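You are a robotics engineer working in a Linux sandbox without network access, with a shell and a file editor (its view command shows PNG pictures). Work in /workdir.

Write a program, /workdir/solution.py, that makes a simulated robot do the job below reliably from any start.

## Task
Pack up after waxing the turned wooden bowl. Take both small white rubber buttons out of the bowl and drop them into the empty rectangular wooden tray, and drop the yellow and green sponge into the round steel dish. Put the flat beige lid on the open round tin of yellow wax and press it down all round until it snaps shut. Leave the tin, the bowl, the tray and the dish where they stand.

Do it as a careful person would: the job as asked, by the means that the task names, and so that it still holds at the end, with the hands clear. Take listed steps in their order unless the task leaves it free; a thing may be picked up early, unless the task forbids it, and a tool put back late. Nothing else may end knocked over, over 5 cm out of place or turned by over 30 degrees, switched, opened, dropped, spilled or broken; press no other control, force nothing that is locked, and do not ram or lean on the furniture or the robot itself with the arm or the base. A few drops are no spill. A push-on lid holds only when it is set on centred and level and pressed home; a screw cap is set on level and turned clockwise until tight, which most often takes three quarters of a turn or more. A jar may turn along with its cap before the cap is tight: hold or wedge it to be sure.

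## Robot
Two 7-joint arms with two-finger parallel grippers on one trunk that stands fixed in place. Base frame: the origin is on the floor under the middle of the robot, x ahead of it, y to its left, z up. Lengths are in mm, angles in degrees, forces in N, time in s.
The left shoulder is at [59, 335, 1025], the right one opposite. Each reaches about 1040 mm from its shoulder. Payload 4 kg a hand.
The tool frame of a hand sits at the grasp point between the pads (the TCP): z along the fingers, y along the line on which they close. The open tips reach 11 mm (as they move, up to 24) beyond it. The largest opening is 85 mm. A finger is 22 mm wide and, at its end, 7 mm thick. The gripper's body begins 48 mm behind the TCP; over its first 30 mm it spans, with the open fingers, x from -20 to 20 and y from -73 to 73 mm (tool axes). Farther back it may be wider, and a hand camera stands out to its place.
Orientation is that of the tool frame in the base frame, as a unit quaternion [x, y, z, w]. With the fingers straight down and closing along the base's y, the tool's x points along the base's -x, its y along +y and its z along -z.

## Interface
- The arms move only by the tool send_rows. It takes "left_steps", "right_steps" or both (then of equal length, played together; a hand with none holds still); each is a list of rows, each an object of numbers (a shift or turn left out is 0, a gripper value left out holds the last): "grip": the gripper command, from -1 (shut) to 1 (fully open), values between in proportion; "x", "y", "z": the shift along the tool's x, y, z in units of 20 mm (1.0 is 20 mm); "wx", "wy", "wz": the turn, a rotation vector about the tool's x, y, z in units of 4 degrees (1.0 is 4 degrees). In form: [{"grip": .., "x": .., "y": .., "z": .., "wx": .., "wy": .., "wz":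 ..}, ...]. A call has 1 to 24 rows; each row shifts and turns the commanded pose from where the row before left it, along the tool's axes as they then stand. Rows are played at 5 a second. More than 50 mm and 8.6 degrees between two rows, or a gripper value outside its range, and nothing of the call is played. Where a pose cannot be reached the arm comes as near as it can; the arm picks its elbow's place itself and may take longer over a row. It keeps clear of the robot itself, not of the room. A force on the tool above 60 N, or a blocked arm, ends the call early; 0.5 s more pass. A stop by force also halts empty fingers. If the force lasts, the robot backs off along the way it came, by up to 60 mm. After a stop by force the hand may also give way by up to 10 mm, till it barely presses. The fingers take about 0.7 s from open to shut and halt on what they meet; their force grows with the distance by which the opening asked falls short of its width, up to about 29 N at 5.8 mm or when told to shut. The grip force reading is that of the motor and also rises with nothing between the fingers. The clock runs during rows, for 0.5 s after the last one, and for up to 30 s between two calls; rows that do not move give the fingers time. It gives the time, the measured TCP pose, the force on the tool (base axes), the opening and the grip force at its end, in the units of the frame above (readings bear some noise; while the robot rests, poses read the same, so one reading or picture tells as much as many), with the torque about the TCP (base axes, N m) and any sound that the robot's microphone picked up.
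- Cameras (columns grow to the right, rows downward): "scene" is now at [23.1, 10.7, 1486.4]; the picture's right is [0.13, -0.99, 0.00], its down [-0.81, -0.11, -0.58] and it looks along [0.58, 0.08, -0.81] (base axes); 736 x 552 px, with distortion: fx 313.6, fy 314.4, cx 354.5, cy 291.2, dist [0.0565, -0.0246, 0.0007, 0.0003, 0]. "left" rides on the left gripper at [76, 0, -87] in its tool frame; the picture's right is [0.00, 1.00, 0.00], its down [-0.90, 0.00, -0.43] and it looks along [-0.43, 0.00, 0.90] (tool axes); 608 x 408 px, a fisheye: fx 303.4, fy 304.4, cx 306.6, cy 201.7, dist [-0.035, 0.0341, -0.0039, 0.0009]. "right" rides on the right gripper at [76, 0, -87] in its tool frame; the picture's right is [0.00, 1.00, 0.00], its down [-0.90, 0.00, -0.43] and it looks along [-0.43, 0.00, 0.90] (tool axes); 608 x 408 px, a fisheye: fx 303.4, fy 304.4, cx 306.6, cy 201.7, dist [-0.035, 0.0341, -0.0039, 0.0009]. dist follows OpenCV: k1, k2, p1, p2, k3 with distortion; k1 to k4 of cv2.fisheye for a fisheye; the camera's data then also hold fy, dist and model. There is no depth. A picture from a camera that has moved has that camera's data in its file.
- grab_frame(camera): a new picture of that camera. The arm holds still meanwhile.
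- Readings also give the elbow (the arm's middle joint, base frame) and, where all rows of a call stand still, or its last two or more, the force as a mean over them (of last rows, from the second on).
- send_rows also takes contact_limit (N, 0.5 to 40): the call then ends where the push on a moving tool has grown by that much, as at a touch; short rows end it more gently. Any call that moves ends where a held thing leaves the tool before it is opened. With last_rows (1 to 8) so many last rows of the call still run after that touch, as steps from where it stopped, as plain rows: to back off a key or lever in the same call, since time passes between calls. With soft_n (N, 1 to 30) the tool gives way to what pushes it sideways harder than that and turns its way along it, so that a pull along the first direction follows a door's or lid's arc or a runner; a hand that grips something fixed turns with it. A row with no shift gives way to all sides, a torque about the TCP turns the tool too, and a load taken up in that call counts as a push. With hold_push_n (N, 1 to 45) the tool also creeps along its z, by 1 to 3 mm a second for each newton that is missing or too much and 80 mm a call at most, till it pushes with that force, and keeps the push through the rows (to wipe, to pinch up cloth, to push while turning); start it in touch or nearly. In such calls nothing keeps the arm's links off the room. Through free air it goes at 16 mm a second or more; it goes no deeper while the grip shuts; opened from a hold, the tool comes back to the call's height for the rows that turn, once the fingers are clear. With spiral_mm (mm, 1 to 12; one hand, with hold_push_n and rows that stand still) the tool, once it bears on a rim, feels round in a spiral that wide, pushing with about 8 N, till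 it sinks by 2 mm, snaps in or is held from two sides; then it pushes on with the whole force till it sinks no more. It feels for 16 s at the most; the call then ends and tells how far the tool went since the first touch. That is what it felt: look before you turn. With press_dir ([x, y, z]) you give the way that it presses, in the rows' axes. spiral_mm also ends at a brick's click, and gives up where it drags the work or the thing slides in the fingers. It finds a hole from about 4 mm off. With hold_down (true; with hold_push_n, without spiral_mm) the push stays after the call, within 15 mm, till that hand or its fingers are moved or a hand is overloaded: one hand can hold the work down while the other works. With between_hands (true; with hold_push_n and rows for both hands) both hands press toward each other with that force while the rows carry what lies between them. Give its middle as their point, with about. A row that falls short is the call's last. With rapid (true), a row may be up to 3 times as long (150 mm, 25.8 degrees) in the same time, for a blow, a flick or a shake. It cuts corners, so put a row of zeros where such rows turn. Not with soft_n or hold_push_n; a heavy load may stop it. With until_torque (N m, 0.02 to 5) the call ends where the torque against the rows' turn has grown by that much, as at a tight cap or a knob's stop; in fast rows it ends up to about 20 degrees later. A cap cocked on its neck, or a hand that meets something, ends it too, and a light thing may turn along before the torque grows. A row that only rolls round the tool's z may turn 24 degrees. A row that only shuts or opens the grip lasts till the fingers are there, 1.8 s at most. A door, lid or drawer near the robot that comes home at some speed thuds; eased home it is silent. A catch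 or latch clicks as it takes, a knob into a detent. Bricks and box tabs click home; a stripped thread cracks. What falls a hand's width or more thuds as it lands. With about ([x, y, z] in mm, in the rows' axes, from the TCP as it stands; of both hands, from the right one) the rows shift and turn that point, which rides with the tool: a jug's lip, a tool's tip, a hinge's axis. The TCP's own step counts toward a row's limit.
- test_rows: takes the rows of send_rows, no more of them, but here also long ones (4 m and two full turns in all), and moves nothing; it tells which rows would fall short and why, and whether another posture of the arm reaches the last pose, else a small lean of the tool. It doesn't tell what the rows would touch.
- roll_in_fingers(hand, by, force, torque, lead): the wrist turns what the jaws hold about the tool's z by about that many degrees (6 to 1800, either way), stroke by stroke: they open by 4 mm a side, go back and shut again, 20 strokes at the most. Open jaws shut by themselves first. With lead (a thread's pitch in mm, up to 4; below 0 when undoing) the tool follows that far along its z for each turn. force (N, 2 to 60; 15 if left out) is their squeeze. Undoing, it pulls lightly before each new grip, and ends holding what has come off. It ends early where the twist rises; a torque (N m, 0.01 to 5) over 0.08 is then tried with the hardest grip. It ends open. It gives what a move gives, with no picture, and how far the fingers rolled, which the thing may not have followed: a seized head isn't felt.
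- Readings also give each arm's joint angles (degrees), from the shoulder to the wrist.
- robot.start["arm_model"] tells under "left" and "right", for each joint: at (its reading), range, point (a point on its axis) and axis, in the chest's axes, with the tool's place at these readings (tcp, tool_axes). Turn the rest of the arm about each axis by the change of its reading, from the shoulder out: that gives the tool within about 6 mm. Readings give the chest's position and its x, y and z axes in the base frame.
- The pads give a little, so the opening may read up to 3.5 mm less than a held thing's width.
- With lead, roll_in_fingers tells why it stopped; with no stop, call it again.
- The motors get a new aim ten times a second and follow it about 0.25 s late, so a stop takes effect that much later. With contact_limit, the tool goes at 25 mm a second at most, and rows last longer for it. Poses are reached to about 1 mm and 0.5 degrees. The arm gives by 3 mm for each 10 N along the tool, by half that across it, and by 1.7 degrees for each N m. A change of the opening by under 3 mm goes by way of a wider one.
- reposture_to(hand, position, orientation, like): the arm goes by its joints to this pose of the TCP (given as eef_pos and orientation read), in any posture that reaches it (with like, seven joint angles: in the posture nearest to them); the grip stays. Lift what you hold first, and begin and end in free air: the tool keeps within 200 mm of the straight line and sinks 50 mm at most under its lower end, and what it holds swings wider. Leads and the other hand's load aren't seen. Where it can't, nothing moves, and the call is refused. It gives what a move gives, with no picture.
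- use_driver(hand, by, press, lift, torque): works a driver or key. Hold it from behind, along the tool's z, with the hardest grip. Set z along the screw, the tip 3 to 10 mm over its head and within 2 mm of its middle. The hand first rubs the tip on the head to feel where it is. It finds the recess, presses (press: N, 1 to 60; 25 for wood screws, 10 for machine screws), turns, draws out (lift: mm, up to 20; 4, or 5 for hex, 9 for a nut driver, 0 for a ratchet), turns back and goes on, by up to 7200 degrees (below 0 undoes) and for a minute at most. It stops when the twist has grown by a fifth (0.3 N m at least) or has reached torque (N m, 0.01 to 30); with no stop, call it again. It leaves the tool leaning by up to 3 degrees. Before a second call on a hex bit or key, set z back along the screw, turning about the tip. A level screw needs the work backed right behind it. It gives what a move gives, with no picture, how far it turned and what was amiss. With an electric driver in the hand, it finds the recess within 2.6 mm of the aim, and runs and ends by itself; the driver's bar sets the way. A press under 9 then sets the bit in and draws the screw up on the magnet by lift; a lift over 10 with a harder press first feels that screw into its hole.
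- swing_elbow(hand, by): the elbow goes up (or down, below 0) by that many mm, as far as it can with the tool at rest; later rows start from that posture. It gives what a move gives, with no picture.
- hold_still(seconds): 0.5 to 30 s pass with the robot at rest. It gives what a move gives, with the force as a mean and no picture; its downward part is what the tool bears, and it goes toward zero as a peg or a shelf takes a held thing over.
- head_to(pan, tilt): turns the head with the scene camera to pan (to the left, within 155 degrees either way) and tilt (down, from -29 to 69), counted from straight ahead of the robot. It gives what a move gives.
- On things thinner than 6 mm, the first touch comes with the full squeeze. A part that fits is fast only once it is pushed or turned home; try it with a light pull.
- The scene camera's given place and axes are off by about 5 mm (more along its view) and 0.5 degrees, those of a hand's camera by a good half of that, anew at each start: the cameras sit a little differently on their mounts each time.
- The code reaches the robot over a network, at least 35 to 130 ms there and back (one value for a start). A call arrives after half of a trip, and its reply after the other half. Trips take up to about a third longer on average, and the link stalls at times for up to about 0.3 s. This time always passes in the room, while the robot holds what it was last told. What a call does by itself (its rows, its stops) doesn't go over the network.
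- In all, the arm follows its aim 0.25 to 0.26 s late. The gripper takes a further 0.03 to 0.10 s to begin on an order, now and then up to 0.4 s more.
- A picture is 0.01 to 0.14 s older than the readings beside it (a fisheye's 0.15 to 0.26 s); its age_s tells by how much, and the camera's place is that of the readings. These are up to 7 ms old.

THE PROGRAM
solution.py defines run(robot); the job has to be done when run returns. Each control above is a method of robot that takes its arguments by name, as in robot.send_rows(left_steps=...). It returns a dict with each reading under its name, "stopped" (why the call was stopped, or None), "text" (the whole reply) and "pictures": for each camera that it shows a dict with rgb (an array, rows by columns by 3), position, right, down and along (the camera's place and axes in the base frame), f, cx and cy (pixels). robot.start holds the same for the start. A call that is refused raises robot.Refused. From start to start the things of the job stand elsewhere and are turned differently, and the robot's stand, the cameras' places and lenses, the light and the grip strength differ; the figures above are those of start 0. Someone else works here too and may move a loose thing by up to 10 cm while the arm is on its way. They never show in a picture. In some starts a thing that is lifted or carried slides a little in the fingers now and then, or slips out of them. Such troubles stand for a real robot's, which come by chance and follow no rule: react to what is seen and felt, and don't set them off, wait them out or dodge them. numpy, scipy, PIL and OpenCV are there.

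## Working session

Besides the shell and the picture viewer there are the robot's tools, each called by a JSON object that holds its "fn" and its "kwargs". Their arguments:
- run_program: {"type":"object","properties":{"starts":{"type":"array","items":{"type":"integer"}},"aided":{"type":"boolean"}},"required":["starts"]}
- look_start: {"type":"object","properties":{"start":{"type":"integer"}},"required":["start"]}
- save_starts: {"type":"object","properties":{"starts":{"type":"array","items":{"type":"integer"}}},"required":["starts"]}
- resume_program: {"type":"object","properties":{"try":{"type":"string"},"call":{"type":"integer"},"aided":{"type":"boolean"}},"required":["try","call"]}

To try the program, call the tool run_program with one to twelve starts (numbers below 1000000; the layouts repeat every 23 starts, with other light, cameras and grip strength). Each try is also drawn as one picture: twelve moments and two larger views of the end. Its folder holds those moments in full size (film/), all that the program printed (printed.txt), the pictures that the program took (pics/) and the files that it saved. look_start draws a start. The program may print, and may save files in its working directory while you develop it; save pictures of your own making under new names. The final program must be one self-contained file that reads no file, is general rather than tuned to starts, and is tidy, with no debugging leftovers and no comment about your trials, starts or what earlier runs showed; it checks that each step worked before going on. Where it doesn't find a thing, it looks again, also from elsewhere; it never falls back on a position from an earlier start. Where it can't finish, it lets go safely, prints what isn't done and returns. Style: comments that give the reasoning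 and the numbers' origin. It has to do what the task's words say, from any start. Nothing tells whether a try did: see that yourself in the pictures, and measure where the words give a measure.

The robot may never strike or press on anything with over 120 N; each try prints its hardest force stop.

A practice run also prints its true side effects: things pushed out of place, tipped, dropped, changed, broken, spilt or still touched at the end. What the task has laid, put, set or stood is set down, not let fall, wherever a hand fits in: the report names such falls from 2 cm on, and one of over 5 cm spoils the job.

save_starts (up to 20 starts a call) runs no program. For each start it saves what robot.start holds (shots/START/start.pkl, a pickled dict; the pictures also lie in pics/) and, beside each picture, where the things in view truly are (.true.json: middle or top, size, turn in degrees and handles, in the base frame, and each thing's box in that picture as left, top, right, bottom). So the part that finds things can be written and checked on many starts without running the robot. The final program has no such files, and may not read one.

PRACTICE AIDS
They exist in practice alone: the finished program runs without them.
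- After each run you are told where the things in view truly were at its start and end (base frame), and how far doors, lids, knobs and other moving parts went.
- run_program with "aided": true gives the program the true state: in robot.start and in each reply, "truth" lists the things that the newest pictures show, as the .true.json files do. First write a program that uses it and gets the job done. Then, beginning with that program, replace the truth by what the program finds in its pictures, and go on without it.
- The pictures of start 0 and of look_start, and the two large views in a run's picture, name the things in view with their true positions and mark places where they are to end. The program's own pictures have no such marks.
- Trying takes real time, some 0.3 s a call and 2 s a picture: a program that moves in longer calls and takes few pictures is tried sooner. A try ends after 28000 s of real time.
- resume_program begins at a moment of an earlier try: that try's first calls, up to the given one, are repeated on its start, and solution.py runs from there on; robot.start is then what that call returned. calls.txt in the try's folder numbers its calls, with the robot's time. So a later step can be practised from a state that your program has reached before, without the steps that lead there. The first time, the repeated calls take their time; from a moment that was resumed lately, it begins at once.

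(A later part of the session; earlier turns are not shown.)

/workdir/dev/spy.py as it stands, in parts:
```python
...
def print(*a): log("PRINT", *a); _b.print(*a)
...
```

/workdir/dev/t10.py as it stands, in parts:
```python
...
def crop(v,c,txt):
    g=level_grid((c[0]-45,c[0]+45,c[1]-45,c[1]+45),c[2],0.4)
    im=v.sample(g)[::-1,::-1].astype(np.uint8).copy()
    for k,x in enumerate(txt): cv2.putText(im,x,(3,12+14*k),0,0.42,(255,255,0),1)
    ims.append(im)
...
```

{"fn": "run_program", "kwargs": {"starts": [178,179,180,181,182,183,184,185,186,187,188,198]}}

```text
start 178: the program ran to its end; ended at 353 s after 249 calls; force stops 0; side effects: none; picture: runs/053_start178/film.png
truly, at the start (base frame, mm): tin of beeswax polish middle [684.0, -179.0, 927.0], turned -156.0 degrees; rubber gripping button middle [778.0, 80.0, 874.0], turned -90.0 degrees; button tray middle [609.0, 329.0, 863.0], turned -93.0 degrees; rubber gripping button middle [822.0, 80.0, 874.0], turned -90.0 degrees; waxing sponge middle [800.0, 32.0, 870.0]; steel parts dish middle [871.0, -207.0, 873.0], turned 179.0 degrees; cherry bowl blank middle [680.0, -200.0, 882.0], turned -90.0 degrees; wax tin lid middle [630.0, -390.0, 855.0], turned -90.0 degrees
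truly, at the end (base frame, mm): tin of beeswax polish middle [684.0, -178.0, 927.0], turned -156.0 degrees; rubber gripping button middle [609.0, 302.0, 872.0], turned -24.0 degrees; button tray middle [609.0, 329.0, 863.0], turned -93.0 degrees; rubber gripping button middle [609.0, 346.0, 864.0], turned -3.0 degrees; waxing sponge middle [872.0, -205.0, 867.0]; steel parts dish middle [871.0, -207.0, 873.0], turned 179.0 degrees; drilled plywood strip middle [650.0, -650.0, 858.0], turned -90.0 degrees
truly, parts that move: tool drawer slides from 0 (shut) to 330 (open) mm: 0 at the start, 0 to 0 on the way, 0 at the end; third plywood jaw slides from 0 (shut) to 18 (open) mm: 0 at the start, 0 to 0 on the way, 0 at the end; fourth plywood jaw slides from 0 (shut) to 18 (open) mm: -0 at the start, -0 to -0 on the way, -0 at the end; fixings drawer slides from 0 (shut) to 330 (open) mm: 0 at the start, 0 to 0 on the way, 0 at the end; second plywood jaw slides from 0 (shut) to 18 (open) mm: 0 at the start, 0 to 0 on the way, 0 at the end; first plywood jaw slides from 0 (shut) to 18 (open) mm: 0 at the start, 0 to 0 on the way, 0 at the end; press ram slides from 0 (shut) to 29 (open) mm: 0 at the start, 0 to 0 on the way, 0 at the end; finishing drawer slides from 0 (shut) to 330 (open) mm: 0 at the start, 0 to 0 on the way, 0 at the end

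start 179: the program ran to its end; ended at 382 s after 248 calls; force stops 0; side effects: none; picture: runs/053_start179/film.png
truly, at the start (base frame, mm): tin of beeswax polish middle [645.0, -151.0, 927.0], turned 65.0 degrees; rubber gripping button middle [728.0, 130.0, 874.0], turned -90.0 degrees; button tray middle [643.0, 482.0, 863.0], turned 144.0 degrees; rubber gripping button middle [772.0, 130.0, 874.0], turned -90.0 degrees; waxing sponge middle [750.0, 82.0, 870.0]; steel parts dish middle [818.0, -188.0, 873.0], turned 8.0 degrees; drilled plywood strip middle [600.0, -600.0, 858.0], turned -90.0 degrees
truly, at the end (base frame, mm): tin of beeswax polish middle [647.0, -149.0, 927.0], turned 65.0 degrees; rubber gripping button middle [666.0, 466.0, 872.0], turned 9.0 degrees; button tray middle [643.0, 482.0, 863.0], turned 144.0 degrees; rubber gripping button middle [617.0, 502.0, 872.0], turned 23.0 degrees; waxing sponge middle [818.0, -187.0, 867.0]; steel parts dish middle [818.0, -188.0, 873.0], turned 8.0 degrees; drilled plywood strip middle [600.0, -600.0, 858.0], turned -90.0 degrees
truly, parts that move: tool drawer slides from 0 (shut) to 330 (open) mm: 0 at the start, 0 to 0 on the way, 0 at the end; third plywood jaw slides from 0 (shut) to 18 (open) mm: 0 at the start, 0 to 0 on the way, 0 at the end; fourth plywood jaw slides from 0 (shut) to 18 (open) mm: -0 at the start, -0 to -0 on the way, -0 at the end; press ram slides from 0 (shut) to 29 (open) mm: 0 at the start, 0 to 0 on the way, 0 at the end; fixings drawer slides from 0 (shut) to 330 (open) mm: 0 at the start, 0 to 0 on the way, 0 at the end; drill stop button slides from 0 (shut) to 3 (open) mm: -0 at the start, -0 to -0 on the way, -0 at the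 end; drill spindle turns from 0 (shut) to 360 (open) degrees: 0 at the start, 0 to 0 on the way, 0 at the end; drill table slides from 0 (shut) to 32 (open) mm: 0 at the start, 0 to 0 on the way, 0 at the end

start 180: the program ran to its end; ended at 355 s after 243 calls; force stops 0; side effects: none; picture: runs/053_start180/film.png
truly, at the start (base frame, mm): tin of beeswax polish middle [603.0, -205.0, 927.0], turned 12.0 degrees; rubber gripping button middle [678.0, 80.0, 874.0], turned -90.0 degrees; button tray middle [622.0, 301.0, 863.0], turned 175.0 degrees; rubber gripping button middle [722.0, 80.0, 874.0], turned -90.0 degrees; waxing sponge middle [700.0, 32.0, 870.0]; steel parts dish middle [783.0, -206.0, 873.0], turned 103.0 degrees; cherry bowl blank middle [580.0, -200.0, 882.0], turned -90.0 degrees; wax tin lid middle [530.0, -390.0, 855.0], turned -90.0 degrees; turned cherry bowl middle [700.0, 50.0, 882.0], turned -90.0 degrees
truly, at the end (base frame, mm): tin of beeswax polish middle [605.0, -203.0, 927.0], turned 12.0 degrees; rubber gripping button middle [654.0, 301.0, 872.0], turned -21.0 degrees; button tray middle [622.0, 301.0, 863.0], turned 175.0 degrees; rubber gripping button middle [593.0, 302.0, 872.0], turned -3.0 degrees; waxing sponge middle [787.0, -205.0, 867.0]; steel parts dish middle [783.0, -206.0, 873.0], turned 103.0 degrees; drilled plywood strip middle [550.0, -650.0, 858.0], turned -90.0 degrees
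truly, parts that move: tool drawer slides from 0 (shut) to 330 (open) mm: 0 at the start, 0 to 0 on the way, 0 at the end; third plywood jaw slides from 0 (shut) to 18 (open) mm: 0 at the start, 0 to 0 on the way, 0 at the end; fourth plywood jaw slides from 0 (shut) to 18 (open) mm: -0 at the start, -0 to -0 on the way, -0 at the end; press ram slides from 0 (shut) to 29 (open) mm: 0 at the start, 0 to 0 on the way, 0 at the end; fixings drawer slides from 0 (shut) to 330 (open) mm: 0 at the start, 0 to 0 on the way, 0 at the end; drill stop button slides from 0 (shut) to 3 (open) mm: -0 at the start, -0 to -0 on the way, -0 at the end; second plywood jaw slides from 0 (shut) to 18 (open) mm: 0 at the start, 0 to 0 on the way, 0 at the end; drill table slides from 0 (shut) to 32 (open) mm: 0 at the start, 0 to 0 on the way, 0 at the end

start 181: the program ran to its end; ended at 424 s after 283 calls; force stops 0; side effects: none; picture: runs/053_start181/film.png
truly, at the start (base frame, mm): tin of beeswax polish middle [617.0, -145.0, 927.0], turned 110.0 degrees; rubber gripping button middle [728.0, 130.0, 874.0], turned -90.0 degrees; button tray middle [622.0, 559.0, 863.0], turned -78.0 degrees; rubber gripping button middle [772.0, 130.0, 874.0], turned -90.0 degrees; waxing sponge middle [750.0, 82.0, 870.0]; steel parts dish middle [824.0, -152.0, 873.0], turned 168.0 degrees; cherry bowl blank middle [630.0, -150.0, 882.0], turned -90.0 degrees; wax tin lid middle [580.0, -340.0, 855.0], turned -90.0 degrees
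truly, at the end (base frame, mm): tin of beeswax polish middle [618.0, -143.0, 927.0], turned 110.0 degrees; rubber gripping button middle [617.0, 586.0, 864.0], turned -59.0 degrees; button tray middle [622.0, 559.0, 863.0], turned -78.0 degrees; rubber gripping button middle [630.0, 532.0, 872.0], turned 15.0 degrees; waxing sponge middle [823.0, -153.0, 867.0]; steel parts dish middle [824.0, -152.0, 873.0], turned 168.0 degrees; drilled plywood strip middle [600.0, -600.0, 858.0], turned -90.0 degrees
truly, parts that move: tool drawer slides from 0 (shut) to 330 (open) mm: 0 at the start, 0 to 0 on the way, 0 at the end; third plywood jaw slides from 0 (shut) to 18 (open) mm: 0 at the start, 0 to 0 on the way, 0 at the end; fourth plywood jaw slides from 0 (shut) to 18 (open) mm: -0 at the start, -0 to -0 on the way, -0 at the end; fixings drawer slides from 0 (shut) to 330 (open) mm: 0 at the start, 0 to 0 on the way, 0 at the end; drill stop button slides from 0 (shut) to 3 (open) mm: -0 at the start, -0 to -0 on the way, -0 at the end; drill spindle turns from 0 (shut) to 360 (open) degrees: 0 at the start, 0 to 0 on the way, 0 at the end; drill start button slides from 0 (shut) to 3 (open) mm: -0 at the start, -0 to -0 on the way, -0 at the end; drill table slides from 0 (shut) to 32 (open) mm: 0 at the start, 0 to 0 on the way, 0 at the end
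Trying again with the button: a move ended early: stopped in row 13 (left hand): the held thing left the tool; the commanded pose is now the measured one.

start 182: the program ran to its end; ended at 352 s after 235 calls; force stops 0; side effects: none; picture: runs/053_start182/film.png
truly, at the start (base frame, mm): tin of beeswax polish middle [555.0, -100.0, 927.0], turned -90.0 degrees; rubber gripping button middle [678.0, 180.0, 874.0], turned -90.0 degrees; button tray middle [540.0, 400.0, 863.0], turned -179.0 degrees; rubber gripping button middle [722.0, 180.0, 874.0], turned -90.0 degrees; waxing sponge middle [700.0, 132.0, 870.0]; steel parts dish middle [780.0, -120.0, 873.0], turned -90.0 degrees; cherry bowl blank middle [580.0, -100.0, 882.0], turned -90.0 degrees; wax tin lid middle [530.0, -290.0, 855.0], turned -90.0 degrees; turned cherry bowl middle [700.0, 150.0, 882.0], turned -90.0 degrees
truly, at the end (base frame, mm): tin of beeswax polish middle [555.0, -99.0, 927.0], turned -90.0 degrees; rubber gripping button middle [569.0, 401.0, 872.0], turned -8.0 degrees; button tray middle [540.0, 400.0, 863.0], turned -179.0 degrees; rubber gripping button middle [509.0, 400.0, 872.0], turned -129.0 degrees; waxing sponge middle [777.0, -115.0, 867.0]; steel parts dish middle [780.0, -120.0, 873.0], turned -90.0 degrees; drilled plywood strip middle [550.0, -550.0, 858.0], turned -90.0 degrees
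truly, parts that move: tool drawer slides from 0 (shut) to 330 (open) mm: 0 at the start, 0 to 0 on the way, 0 at the end; third plywood jaw slides from 0 (shut) to 18 (open) mm: 0 at the start, 0 to 0 on the way, 0 at the end; fourth plywood jaw slides from 0 (shut) to 18 (open) mm: -0 at the start, -0 to -0 on the way, -0 at the end; fixings drawer slides from 0 (shut) to 330 (open) mm: 0 at the start, 0 to 0 on the way, 0 at the end; second plywood jaw slides from 0 (shut) to 18 (open) mm: 0 at the start, 0 to 0 on the way, 0 at the end; first plywood jaw slides from 0 (shut) to 18 (open) mm: 0 at the start, 0 to 0 on the way, 0 at the end; press ram slides from 0 (shut) to 29 (open) mm: 0 at the start, 0 to 0 on the way, 0 at the end; finishing drawer slides from 0 (shut) to 330 (open) mm: 0 at the start, 0 to 0 on the way, 0 at the end

start 183: the program ran to its end; ended at 373 s after 246 calls; force stops 0; side effects: none; picture: runs/053_start183/film.png
truly, at the start (base frame, mm): tin of beeswax polish middle [622.0, -135.0, 927.0], turned 6.0 degrees; rubber gripping button middle [728.0, 130.0, 874.0], turned -90.0 degrees; button tray middle [557.0, 377.0, 863.0], turned 97.0 degrees; rubber gripping button middle [772.0, 130.0, 874.0], turned -90.0 degrees; waxing sponge middle [750.0, 82.0, 870.0]; steel parts dish middle [830.0, -170.0, 873.0], turned -90.0 degrees; cherry bowl blank middle [630.0, -150.0, 882.0], turned -90.0 degrees; turned cherry bowl middle [750.0, 100.0, 882.0], turned -90.0 degrees
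truly, at the end (base frame, mm): tin of beeswax polish middle [623.0, -133.0, 927.0], turned 6.0 degrees; rubber gripping button middle [559.0, 351.0, 872.0], turned -15.0 degrees; button tray middle [557.0, 377.0, 863.0], turned 97.0 degrees; rubber gripping button middle [554.0, 410.0, 872.0], turned 4.0 degrees; waxing sponge middle [828.0, -168.0, 867.0]; steel parts dish middle [830.0, -170.0, 873.0], turned -90.0 degrees; drilled plywood strip middle [600.0, -600.0, 858.0], turned -90.0 degrees
truly, parts that move: tool drawer slides from 0 (shut) to 330 (open) mm: 0 at the start, 0 to 0 on the way, 0 at the end; third plywood jaw slides from 0 (shut) to 18 (open) mm: 0 at the start, 0 to 0 on the way, 0 at the end; fourth plywood jaw slides from 0 (shut) to 18 (open) mm: -0 at the start, -0 to -0 on the way, -0 at the end; fixings drawer slides from 0 (shut) to 330 (open) mm: 0 at the start, 0 to 0 on the way, 0 at the end; second plywood jaw slides from 0 (shut) to 18 (open) mm: 0 at the start, 0 to 0 on the way, 0 at the end; first plywood jaw slides from 0 (shut) to 18 (open) mm: 0 at the start, 0 to 0 on the way, 0 at the end; press ram slides from 0 (shut) to 29 (open) mm: 0 at the start, 0 to 0 on the way, 0 at the end; finishing drawer slides from 0 (shut) to 330 (open) mm: 0 at the start, 0 to 0 on the way, 0 at the end

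start 184: the program ran to its end; ended at 379 s after 245 calls; force stops 0; side effects: none; picture: runs/053_start184/film.png
truly, at the start (base frame, mm): tin of beeswax polish middle [584.0, -123.0, 927.0], turned -99.0 degrees; rubber gripping button middle [678.0, 180.0, 874.0], turned -90.0 degrees; button tray middle [581.0, 534.0, 863.0], turned 89.0 degrees; rubber gripping button middle [722.0, 180.0, 874.0], turned -90.0 degrees; waxing sponge middle [700.0, 132.0, 870.0]; steel parts dish middle [771.0, -133.0, 873.0], turned -115.0 degrees; cherry bowl blank middle [580.0, -100.0, 882.0], turned -90.0 degrees; wax tin lid middle [530.0, -290.0, 855.0], turned -90.0 degrees; turned cherry bowl middle [700.0, 150.0, 882.0], turned -90.0 degrees; drilled plywood strip middle [735.0, -350.0, 858.0], turned -94.0 degrees
truly, at the end (base frame, mm): tin of beeswax polish middle [587.0, -126.0, 927.0], turned -98.0 degrees; rubber gripping button middle [580.0, 565.0, 872.0], turned 8.0 degrees; button tray middle [581.0, 534.0, 863.0], turned 89.0 degrees; rubber gripping button middle [578.0, 504.0, 872.0], turned 21.0 degrees; waxing sponge middle [769.0, -135.0, 867.0]; steel parts dish middle [771.0, -133.0, 873.0], turned -115.0 degrees; drilled plywood strip middle [550.0, -550.0, 858.0], turned -90.0 degrees
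truly, parts that move: press ram slides from 0 (shut) to 29 (open) mm: 0 at the start, 0 to 0 on the way, 0 at the end; tool drawer slides from 0 (shut) to 330 (open) mm: 0 at the start, 0 to 0 on the way, 0 at the end; fourth plywood jaw slides from 0 (shut) to 18 (open) mm: -0 at the start, -0 to -0 on the way, -0 at the end; third plywood jaw slides from 0 (shut) to 18 (open) mm: 0 at the start, 0 to 0 on the way, 0 at the end; slotted anvil plate turns from 0 (shut) to 270 (open) degrees: 0 at the start, 0 to 0 on the way, 0 at the end; fixings drawer slides from 0 (shut) to 330 (open) mm: 0 at the start, 0 to 0 on the way, 0 at the end; drill stop button slides from 0 (shut) to 3 (open) mm: -0 at the start, -0 to -0 on the way, -0 at the end; drill spindle turns from 0 (shut) to 360 (open) degrees: 0 at the start, 0 to 0 on the way, 0 at the end

start 185: the program ran to its end; ended at 365 s after 260 calls; force stops 0; side effects: none; picture: runs/053_start185/film.png
truly, at the start (base frame, mm): tin of beeswax polish middle [663.0, -154.0, 927.0], turned -177.0 degrees; rubber gripping button middle [778.0, 130.0, 874.0], turned -90.0 degrees; button tray middle [601.0, 391.0, 863.0], turned -70.0 degrees; rubber gripping button middle [822.0, 130.0, 874.0], turned -90.0 degrees; waxing sponge middle [800.0, 82.0, 870.0]; steel parts dish middle [880.0, -170.0, 873.0], turned -90.0 degrees; cherry bowl blank middle [680.0, -150.0, 882.0], turned -90.0 degrees; wax tin lid middle [630.0, -340.0, 855.0], turned -90.0 degrees
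truly, at the end (base frame, mm): tin of beeswax polish middle [667.0, -152.0, 927.0], turned -177.0 degrees; rubber gripping button middle [612.0, 365.0, 872.0], turned -13.0 degrees; button tray middle [601.0, 391.0, 863.0], turned -70.0 degrees; rubber gripping button middle [575.0, 429.0, 864.0], turned -136.0 degrees; waxing sponge middle [878.0, -164.0, 867.0]; steel parts dish middle [880.0, -170.0, 873.0], turned -90.0 degrees; drilled plywood strip middle [650.0, -600.0, 858.0], turned -90.0 degrees
truly, parts that move: tool drawer slides from 0 (shut) to 330 (open) mm: 0 at the start, 0 to 0 on the way, 0 at the end; third plywood jaw slides from 0 (shut) to 18 (open) mm: 0 at the start, 0 to 0 on the way, 0 at the end; fourth plywood jaw slides from 0 (shut) to 18 (open) mm: -0 at the start, -0 to -0 on the way, -0 at the end; fixings drawer slides from 0 (shut) to 330 (open) mm: 0 at the start, 0 to 0 on the way, 0 at the end; second plywood jaw slides from 0 (shut) to 18 (open) mm: 0 at the start, 0 to 0 on the way, 0 at the end; first plywood jaw slides from 0 (shut) to 18 (open) mm: 0 at the start, 0 to 0 on the way, 0 at the end; press ram slides from 0 (shut) to 29 (open) mm: 0 at the start, 0 to 0 on the way, 0 at the end; finishing drawer slides from 0 (shut) to 330 (open) mm: 0 at the start, 0 to 0 on the way, 0 at the end

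start 186: the program ran to its end; ended at 360 s after 247 calls; force stops 0; side effects: none; picture: runs/053_start186/film.png
truly, at the start (base frame, mm): tin of beeswax polish middle [645.0, -148.0, 927.0], turned 96.0 degrees; rubber gripping button middle [728.0, 130.0, 874.0], turned -90.0 degrees; button tray middle [641.0, 402.0, 863.0], turned 91.0 degrees; rubber gripping button middle [772.0, 130.0, 874.0], turned -90.0 degrees; waxing sponge middle [750.0, 82.0, 870.0]; steel parts dish middle [802.0, -113.0, 873.0], turned -90.0 degrees; cherry bowl blank middle [630.0, -150.0, 882.0], turned -90.0 degrees; wax tin lid middle [580.0, -340.0, 855.0], turned -90.0 degrees; turned cherry bowl middle [750.0, 100.0, 882.0], turned -90.0 degrees
truly, at the end (base frame, mm): tin of beeswax polish middle [648.0, -149.0, 927.0], turned 97.0 degrees; rubber gripping button middle [642.0, 373.0, 872.0], turned -8.0 degrees; button tray middle [642.0, 402.0, 863.0], turned 91.0 degrees; rubber gripping button middle [640.0, 433.0, 872.0], turned -1.0 degrees; waxing sponge middle [807.0, -112.0, 867.0]; steel parts dish middle [802.0, -113.0, 873.0], turned -90.0 degrees; drilled plywood strip middle [600.0, -600.0, 858.0], turned -90.0 degrees
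truly, parts that move: tool drawer slides from 0 (shut) to 330 (open) mm: 0 at the start, 0 to 0 on the way, 0 at the end; third plywood jaw slides from 0 (shut) to 18 (open) mm: 0 at the start, 0 to 0 on the way, 0 at the end; fourth plywood jaw slides from 0 (shut) to 18 (open) mm: -0 at the start, -0 to -0 on the way, -0 at the end; press ram slides from 0 (shut) to 29 (open) mm: 0 at the start, 0 to 0 on the way, 0 at the end; fixings drawer slides from 0 (shut) to 330 (open) mm: 0 at the start, 0 to 0 on the way, 0 at the end; drill stop button slides from 0 (shut) to 3 (open) mm: -0 at the start, -0 to -0 on the way, -0 at the end; drill spindle turns from 0 (shut) to 360 (open) degrees: 0 at the start, 0 to 0 on the way, 0 at the end; drill table slides from 0 (shut) to 32 (open) mm: 0 at the start, 0 to 0 on the way, 0 at the end

start 187: the program ran to its end; ended at 373 s after 246 calls; force stops 0; side effects: none; picture: runs/053_start187/film.png
truly, at the start (base frame, mm): tin of beeswax polish middle [609.0, -129.0, 927.0], turned -87.0 degrees; rubber gripping button middle [728.0, 130.0, 874.0], turned -90.0 degrees; button tray middle [627.0, 396.0, 863.0], turned 160.0 degrees; rubber gripping button middle [772.0, 130.0, 874.0], turned -90.0 degrees; waxing sponge middle [750.0, 82.0, 870.0]; steel parts dish middle [830.0, -170.0, 873.0], turned -90.0 degrees; drilled plywood strip middle [600.0, -600.0, 858.0], turned -90.0 degrees
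truly, at the end (base frame, mm): tin of beeswax polish middle [610.0, -126.0, 927.0], turned -87.0 degrees; rubber gripping button middle [652.0, 385.0, 872.0], turned -8.0 degrees; button tray middle [627.0, 396.0, 863.0], turned 160.0 degrees; rubber gripping button middle [598.0, 407.0, 872.0], turned 4.0 degrees; waxing sponge middle [828.0, -169.0, 867.0]; steel parts dish middle [830.0, -170.0, 873.0], turned -90.0 degrees; drilled plywood strip middle [600.0, -600.0, 858.0], turned -90.0 degrees
truly, parts that move: tool drawer slides from 0 (shut) to 330 (open) mm: 0 at the start, 0 to 0 on the way, 0 at the end; third plywood jaw slides from 0 (shut) to 18 (open) mm: 0 at the start, 0 to 0 on the way, 0 at the end; fourth plywood jaw slides from 0 (shut) to 18 (open) mm: -0 at the start, -0 to -0 on the way, -0 at the end; fixings drawer slides from 0 (shut) to 330 (open) mm: 0 at the start, 0 to 0 on the way, 0 at the end; drill stop button slides from 0 (shut) to 3 (open) mm: -0 at the start, -0 to -0 on the way, -0 at the end; second plywood jaw slides from 0 (shut) to 18 (open) mm: 0 at the start, 0 to 0 on the way, 0 at the end; first plywood jaw slides from 0 (shut) to 18 (open) mm: 0 at the start, 0 to 0 on the way, 0 at the end; drill table slides from 0 (shut) to 32 (open) mm: 0 at the start, 0 to 0 on the way, 0 at the end

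start 188: the program ran to its end; ended at 362 s after 240 calls; force stops 0; side effects: none; picture: runs/053_start188/film.png
truly, at the start (base frame, mm): tin of beeswax polish middle [674.0, -77.0, 927.0], turned 9.0 degrees; rubber gripping button middle [778.0, 180.0, 874.0], turned -90.0 degrees; button tray middle [635.0, 584.0, 863.0], turned -107.0 degrees; rubber gripping button middle [822.0, 180.0, 874.0], turned -90.0 degrees; waxing sponge middle [800.0, 132.0, 870.0]; steel parts dish middle [858.0, -71.0, 873.0], turned 81.0 degrees; wax tin lid middle [630.0, -290.0, 855.0], turned -90.0 degrees; cherry bowl blank middle [680.0, -100.0, 882.0], turned -90.0 degrees
truly, at the end (base frame, mm): tin of beeswax polish middle [677.0, -73.0, 927.0], turned 9.0 degrees; rubber gripping button middle [631.0, 558.0, 872.0], turned 3.0 degrees; button tray middle [635.0, 584.0, 863.0], turned -107.0 degrees; rubber gripping button middle [636.0, 601.0, 864.0], turned -6.0 degrees; waxing sponge middle [856.0, -74.0, 867.0]; steel parts dish middle [858.0, -71.0, 873.0], turned 81.0 degrees; drilled plywood strip middle [650.0, -550.0, 858.0], turned -90.0 degrees
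truly, parts that move: tool drawer slides from 0 (shut) to 330 (open) mm: 0 at the start, 0 to 0 on the way, 0 at the end; third plywood jaw slides from 0 (shut) to 18 (open) mm: 0 at the start, 0 to 0 on the way, 0 at the end; fourth plywood jaw slides from 0 (shut) to 18 (open) mm: -0 at the start, -0 to -0 on the way, -0 at the end; fixings drawer slides from 0 (shut) to 330 (open) mm: 0 at the start, 0 to 0 on the way, 0 at the end; drill stop button slides from 0 (shut) to 3 (open) mm: -0 at the start, -0 to -0 on the way, -0 at the end; drill spindle turns from 0 (shut) to 360 (open) degrees: 0 at the start, 0 to 0 on the way, 0 at the end; drill start button slides from 0 (shut) to 3 (open) mm: -0 at the start, -0 to -0 on the way, -0 at the end; drill table slides from 0 (shut) to 32 (open) mm: 0 at the start, 0 to 0 on the way, 0 at the end

start 198: the program ran to its end; ended at 368 s after 255 calls; force stops 0; side effects: none; picture: runs/053_start198/film.png
truly, at the start (base frame, mm): tin of beeswax polish middle [702.0, -111.0, 927.0], turned -176.0 degrees; rubber gripping button middle [778.0, 180.0, 874.0], turned -90.0 degrees; button tray middle [584.0, 462.0, 863.0], turned 78.0 degrees; rubber gripping button middle [822.0, 180.0, 874.0], turned -90.0 degrees; waxing sponge middle [800.0, 132.0, 870.0]; steel parts dish middle [887.0, -175.0, 873.0], turned -2.0 degrees; drilled plywood strip middle [650.0, -550.0, 858.0], turned -90.0 degrees; cherry bowl blank middle [680.0, -100.0, 882.0], turned -90.0 degrees; turned cherry bowl middle [800.0, 150.0, 882.0], turned -90.0 degrees
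truly, at the end (base frame, mm): tin of beeswax polish middle [703.0, -107.0, 927.0], turned -176.0 degrees; rubber gripping button middle [580.0, 432.0, 872.0], turned -5.0 degrees; button tray middle [584.0, 462.0, 863.0], turned 78.0 degrees; rubber gripping button middle [610.0, 498.0, 865.0], turned -105.0 degrees; waxing sponge middle [886.0, -169.0, 867.0]; steel parts dish middle [887.0, -175.0, 873.0], turned -2.0 degrees; drilled plywood strip middle [650.0, -550.0, 858.0], turned -90.0 degrees
truly, parts that move: tool drawer slides from 0 (shut) to 330 (open) mm: 0 at the start, 0 to 0 on the way, 0 at the end; third plywood jaw slides from 0 (shut) to 18 (open) mm: 0 at the start, 0 to 0 on the way, 0 at the end; fourth plywood jaw slides from 0 (shut) to 18 (open) mm: -0 at the start, -0 to -0 on the way, -0 at the end; press ram slides from 0 (shut) to 29 (open) mm: 0 at the start, 0 to 0 on the way, 0 at the end; fixings drawer slides from 0 (shut) to 330 (open) mm: 0 at the start, 0 to 0 on the way, 0 at the end; second plywood jaw slides from 0 (shut) to 18 (open) mm: 0 at the start, 0 to 0 on the way, 0 at the end; first plywood jaw slides from 0 (shut) to 18 (open) mm: 0 at the start, 0 to 0 on the way, 0 at the end; slotted anvil plate turns from 0 (shut) to 270 (open) degrees: 0 at the start, 0 to 0 on the way, 0 at the end
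```

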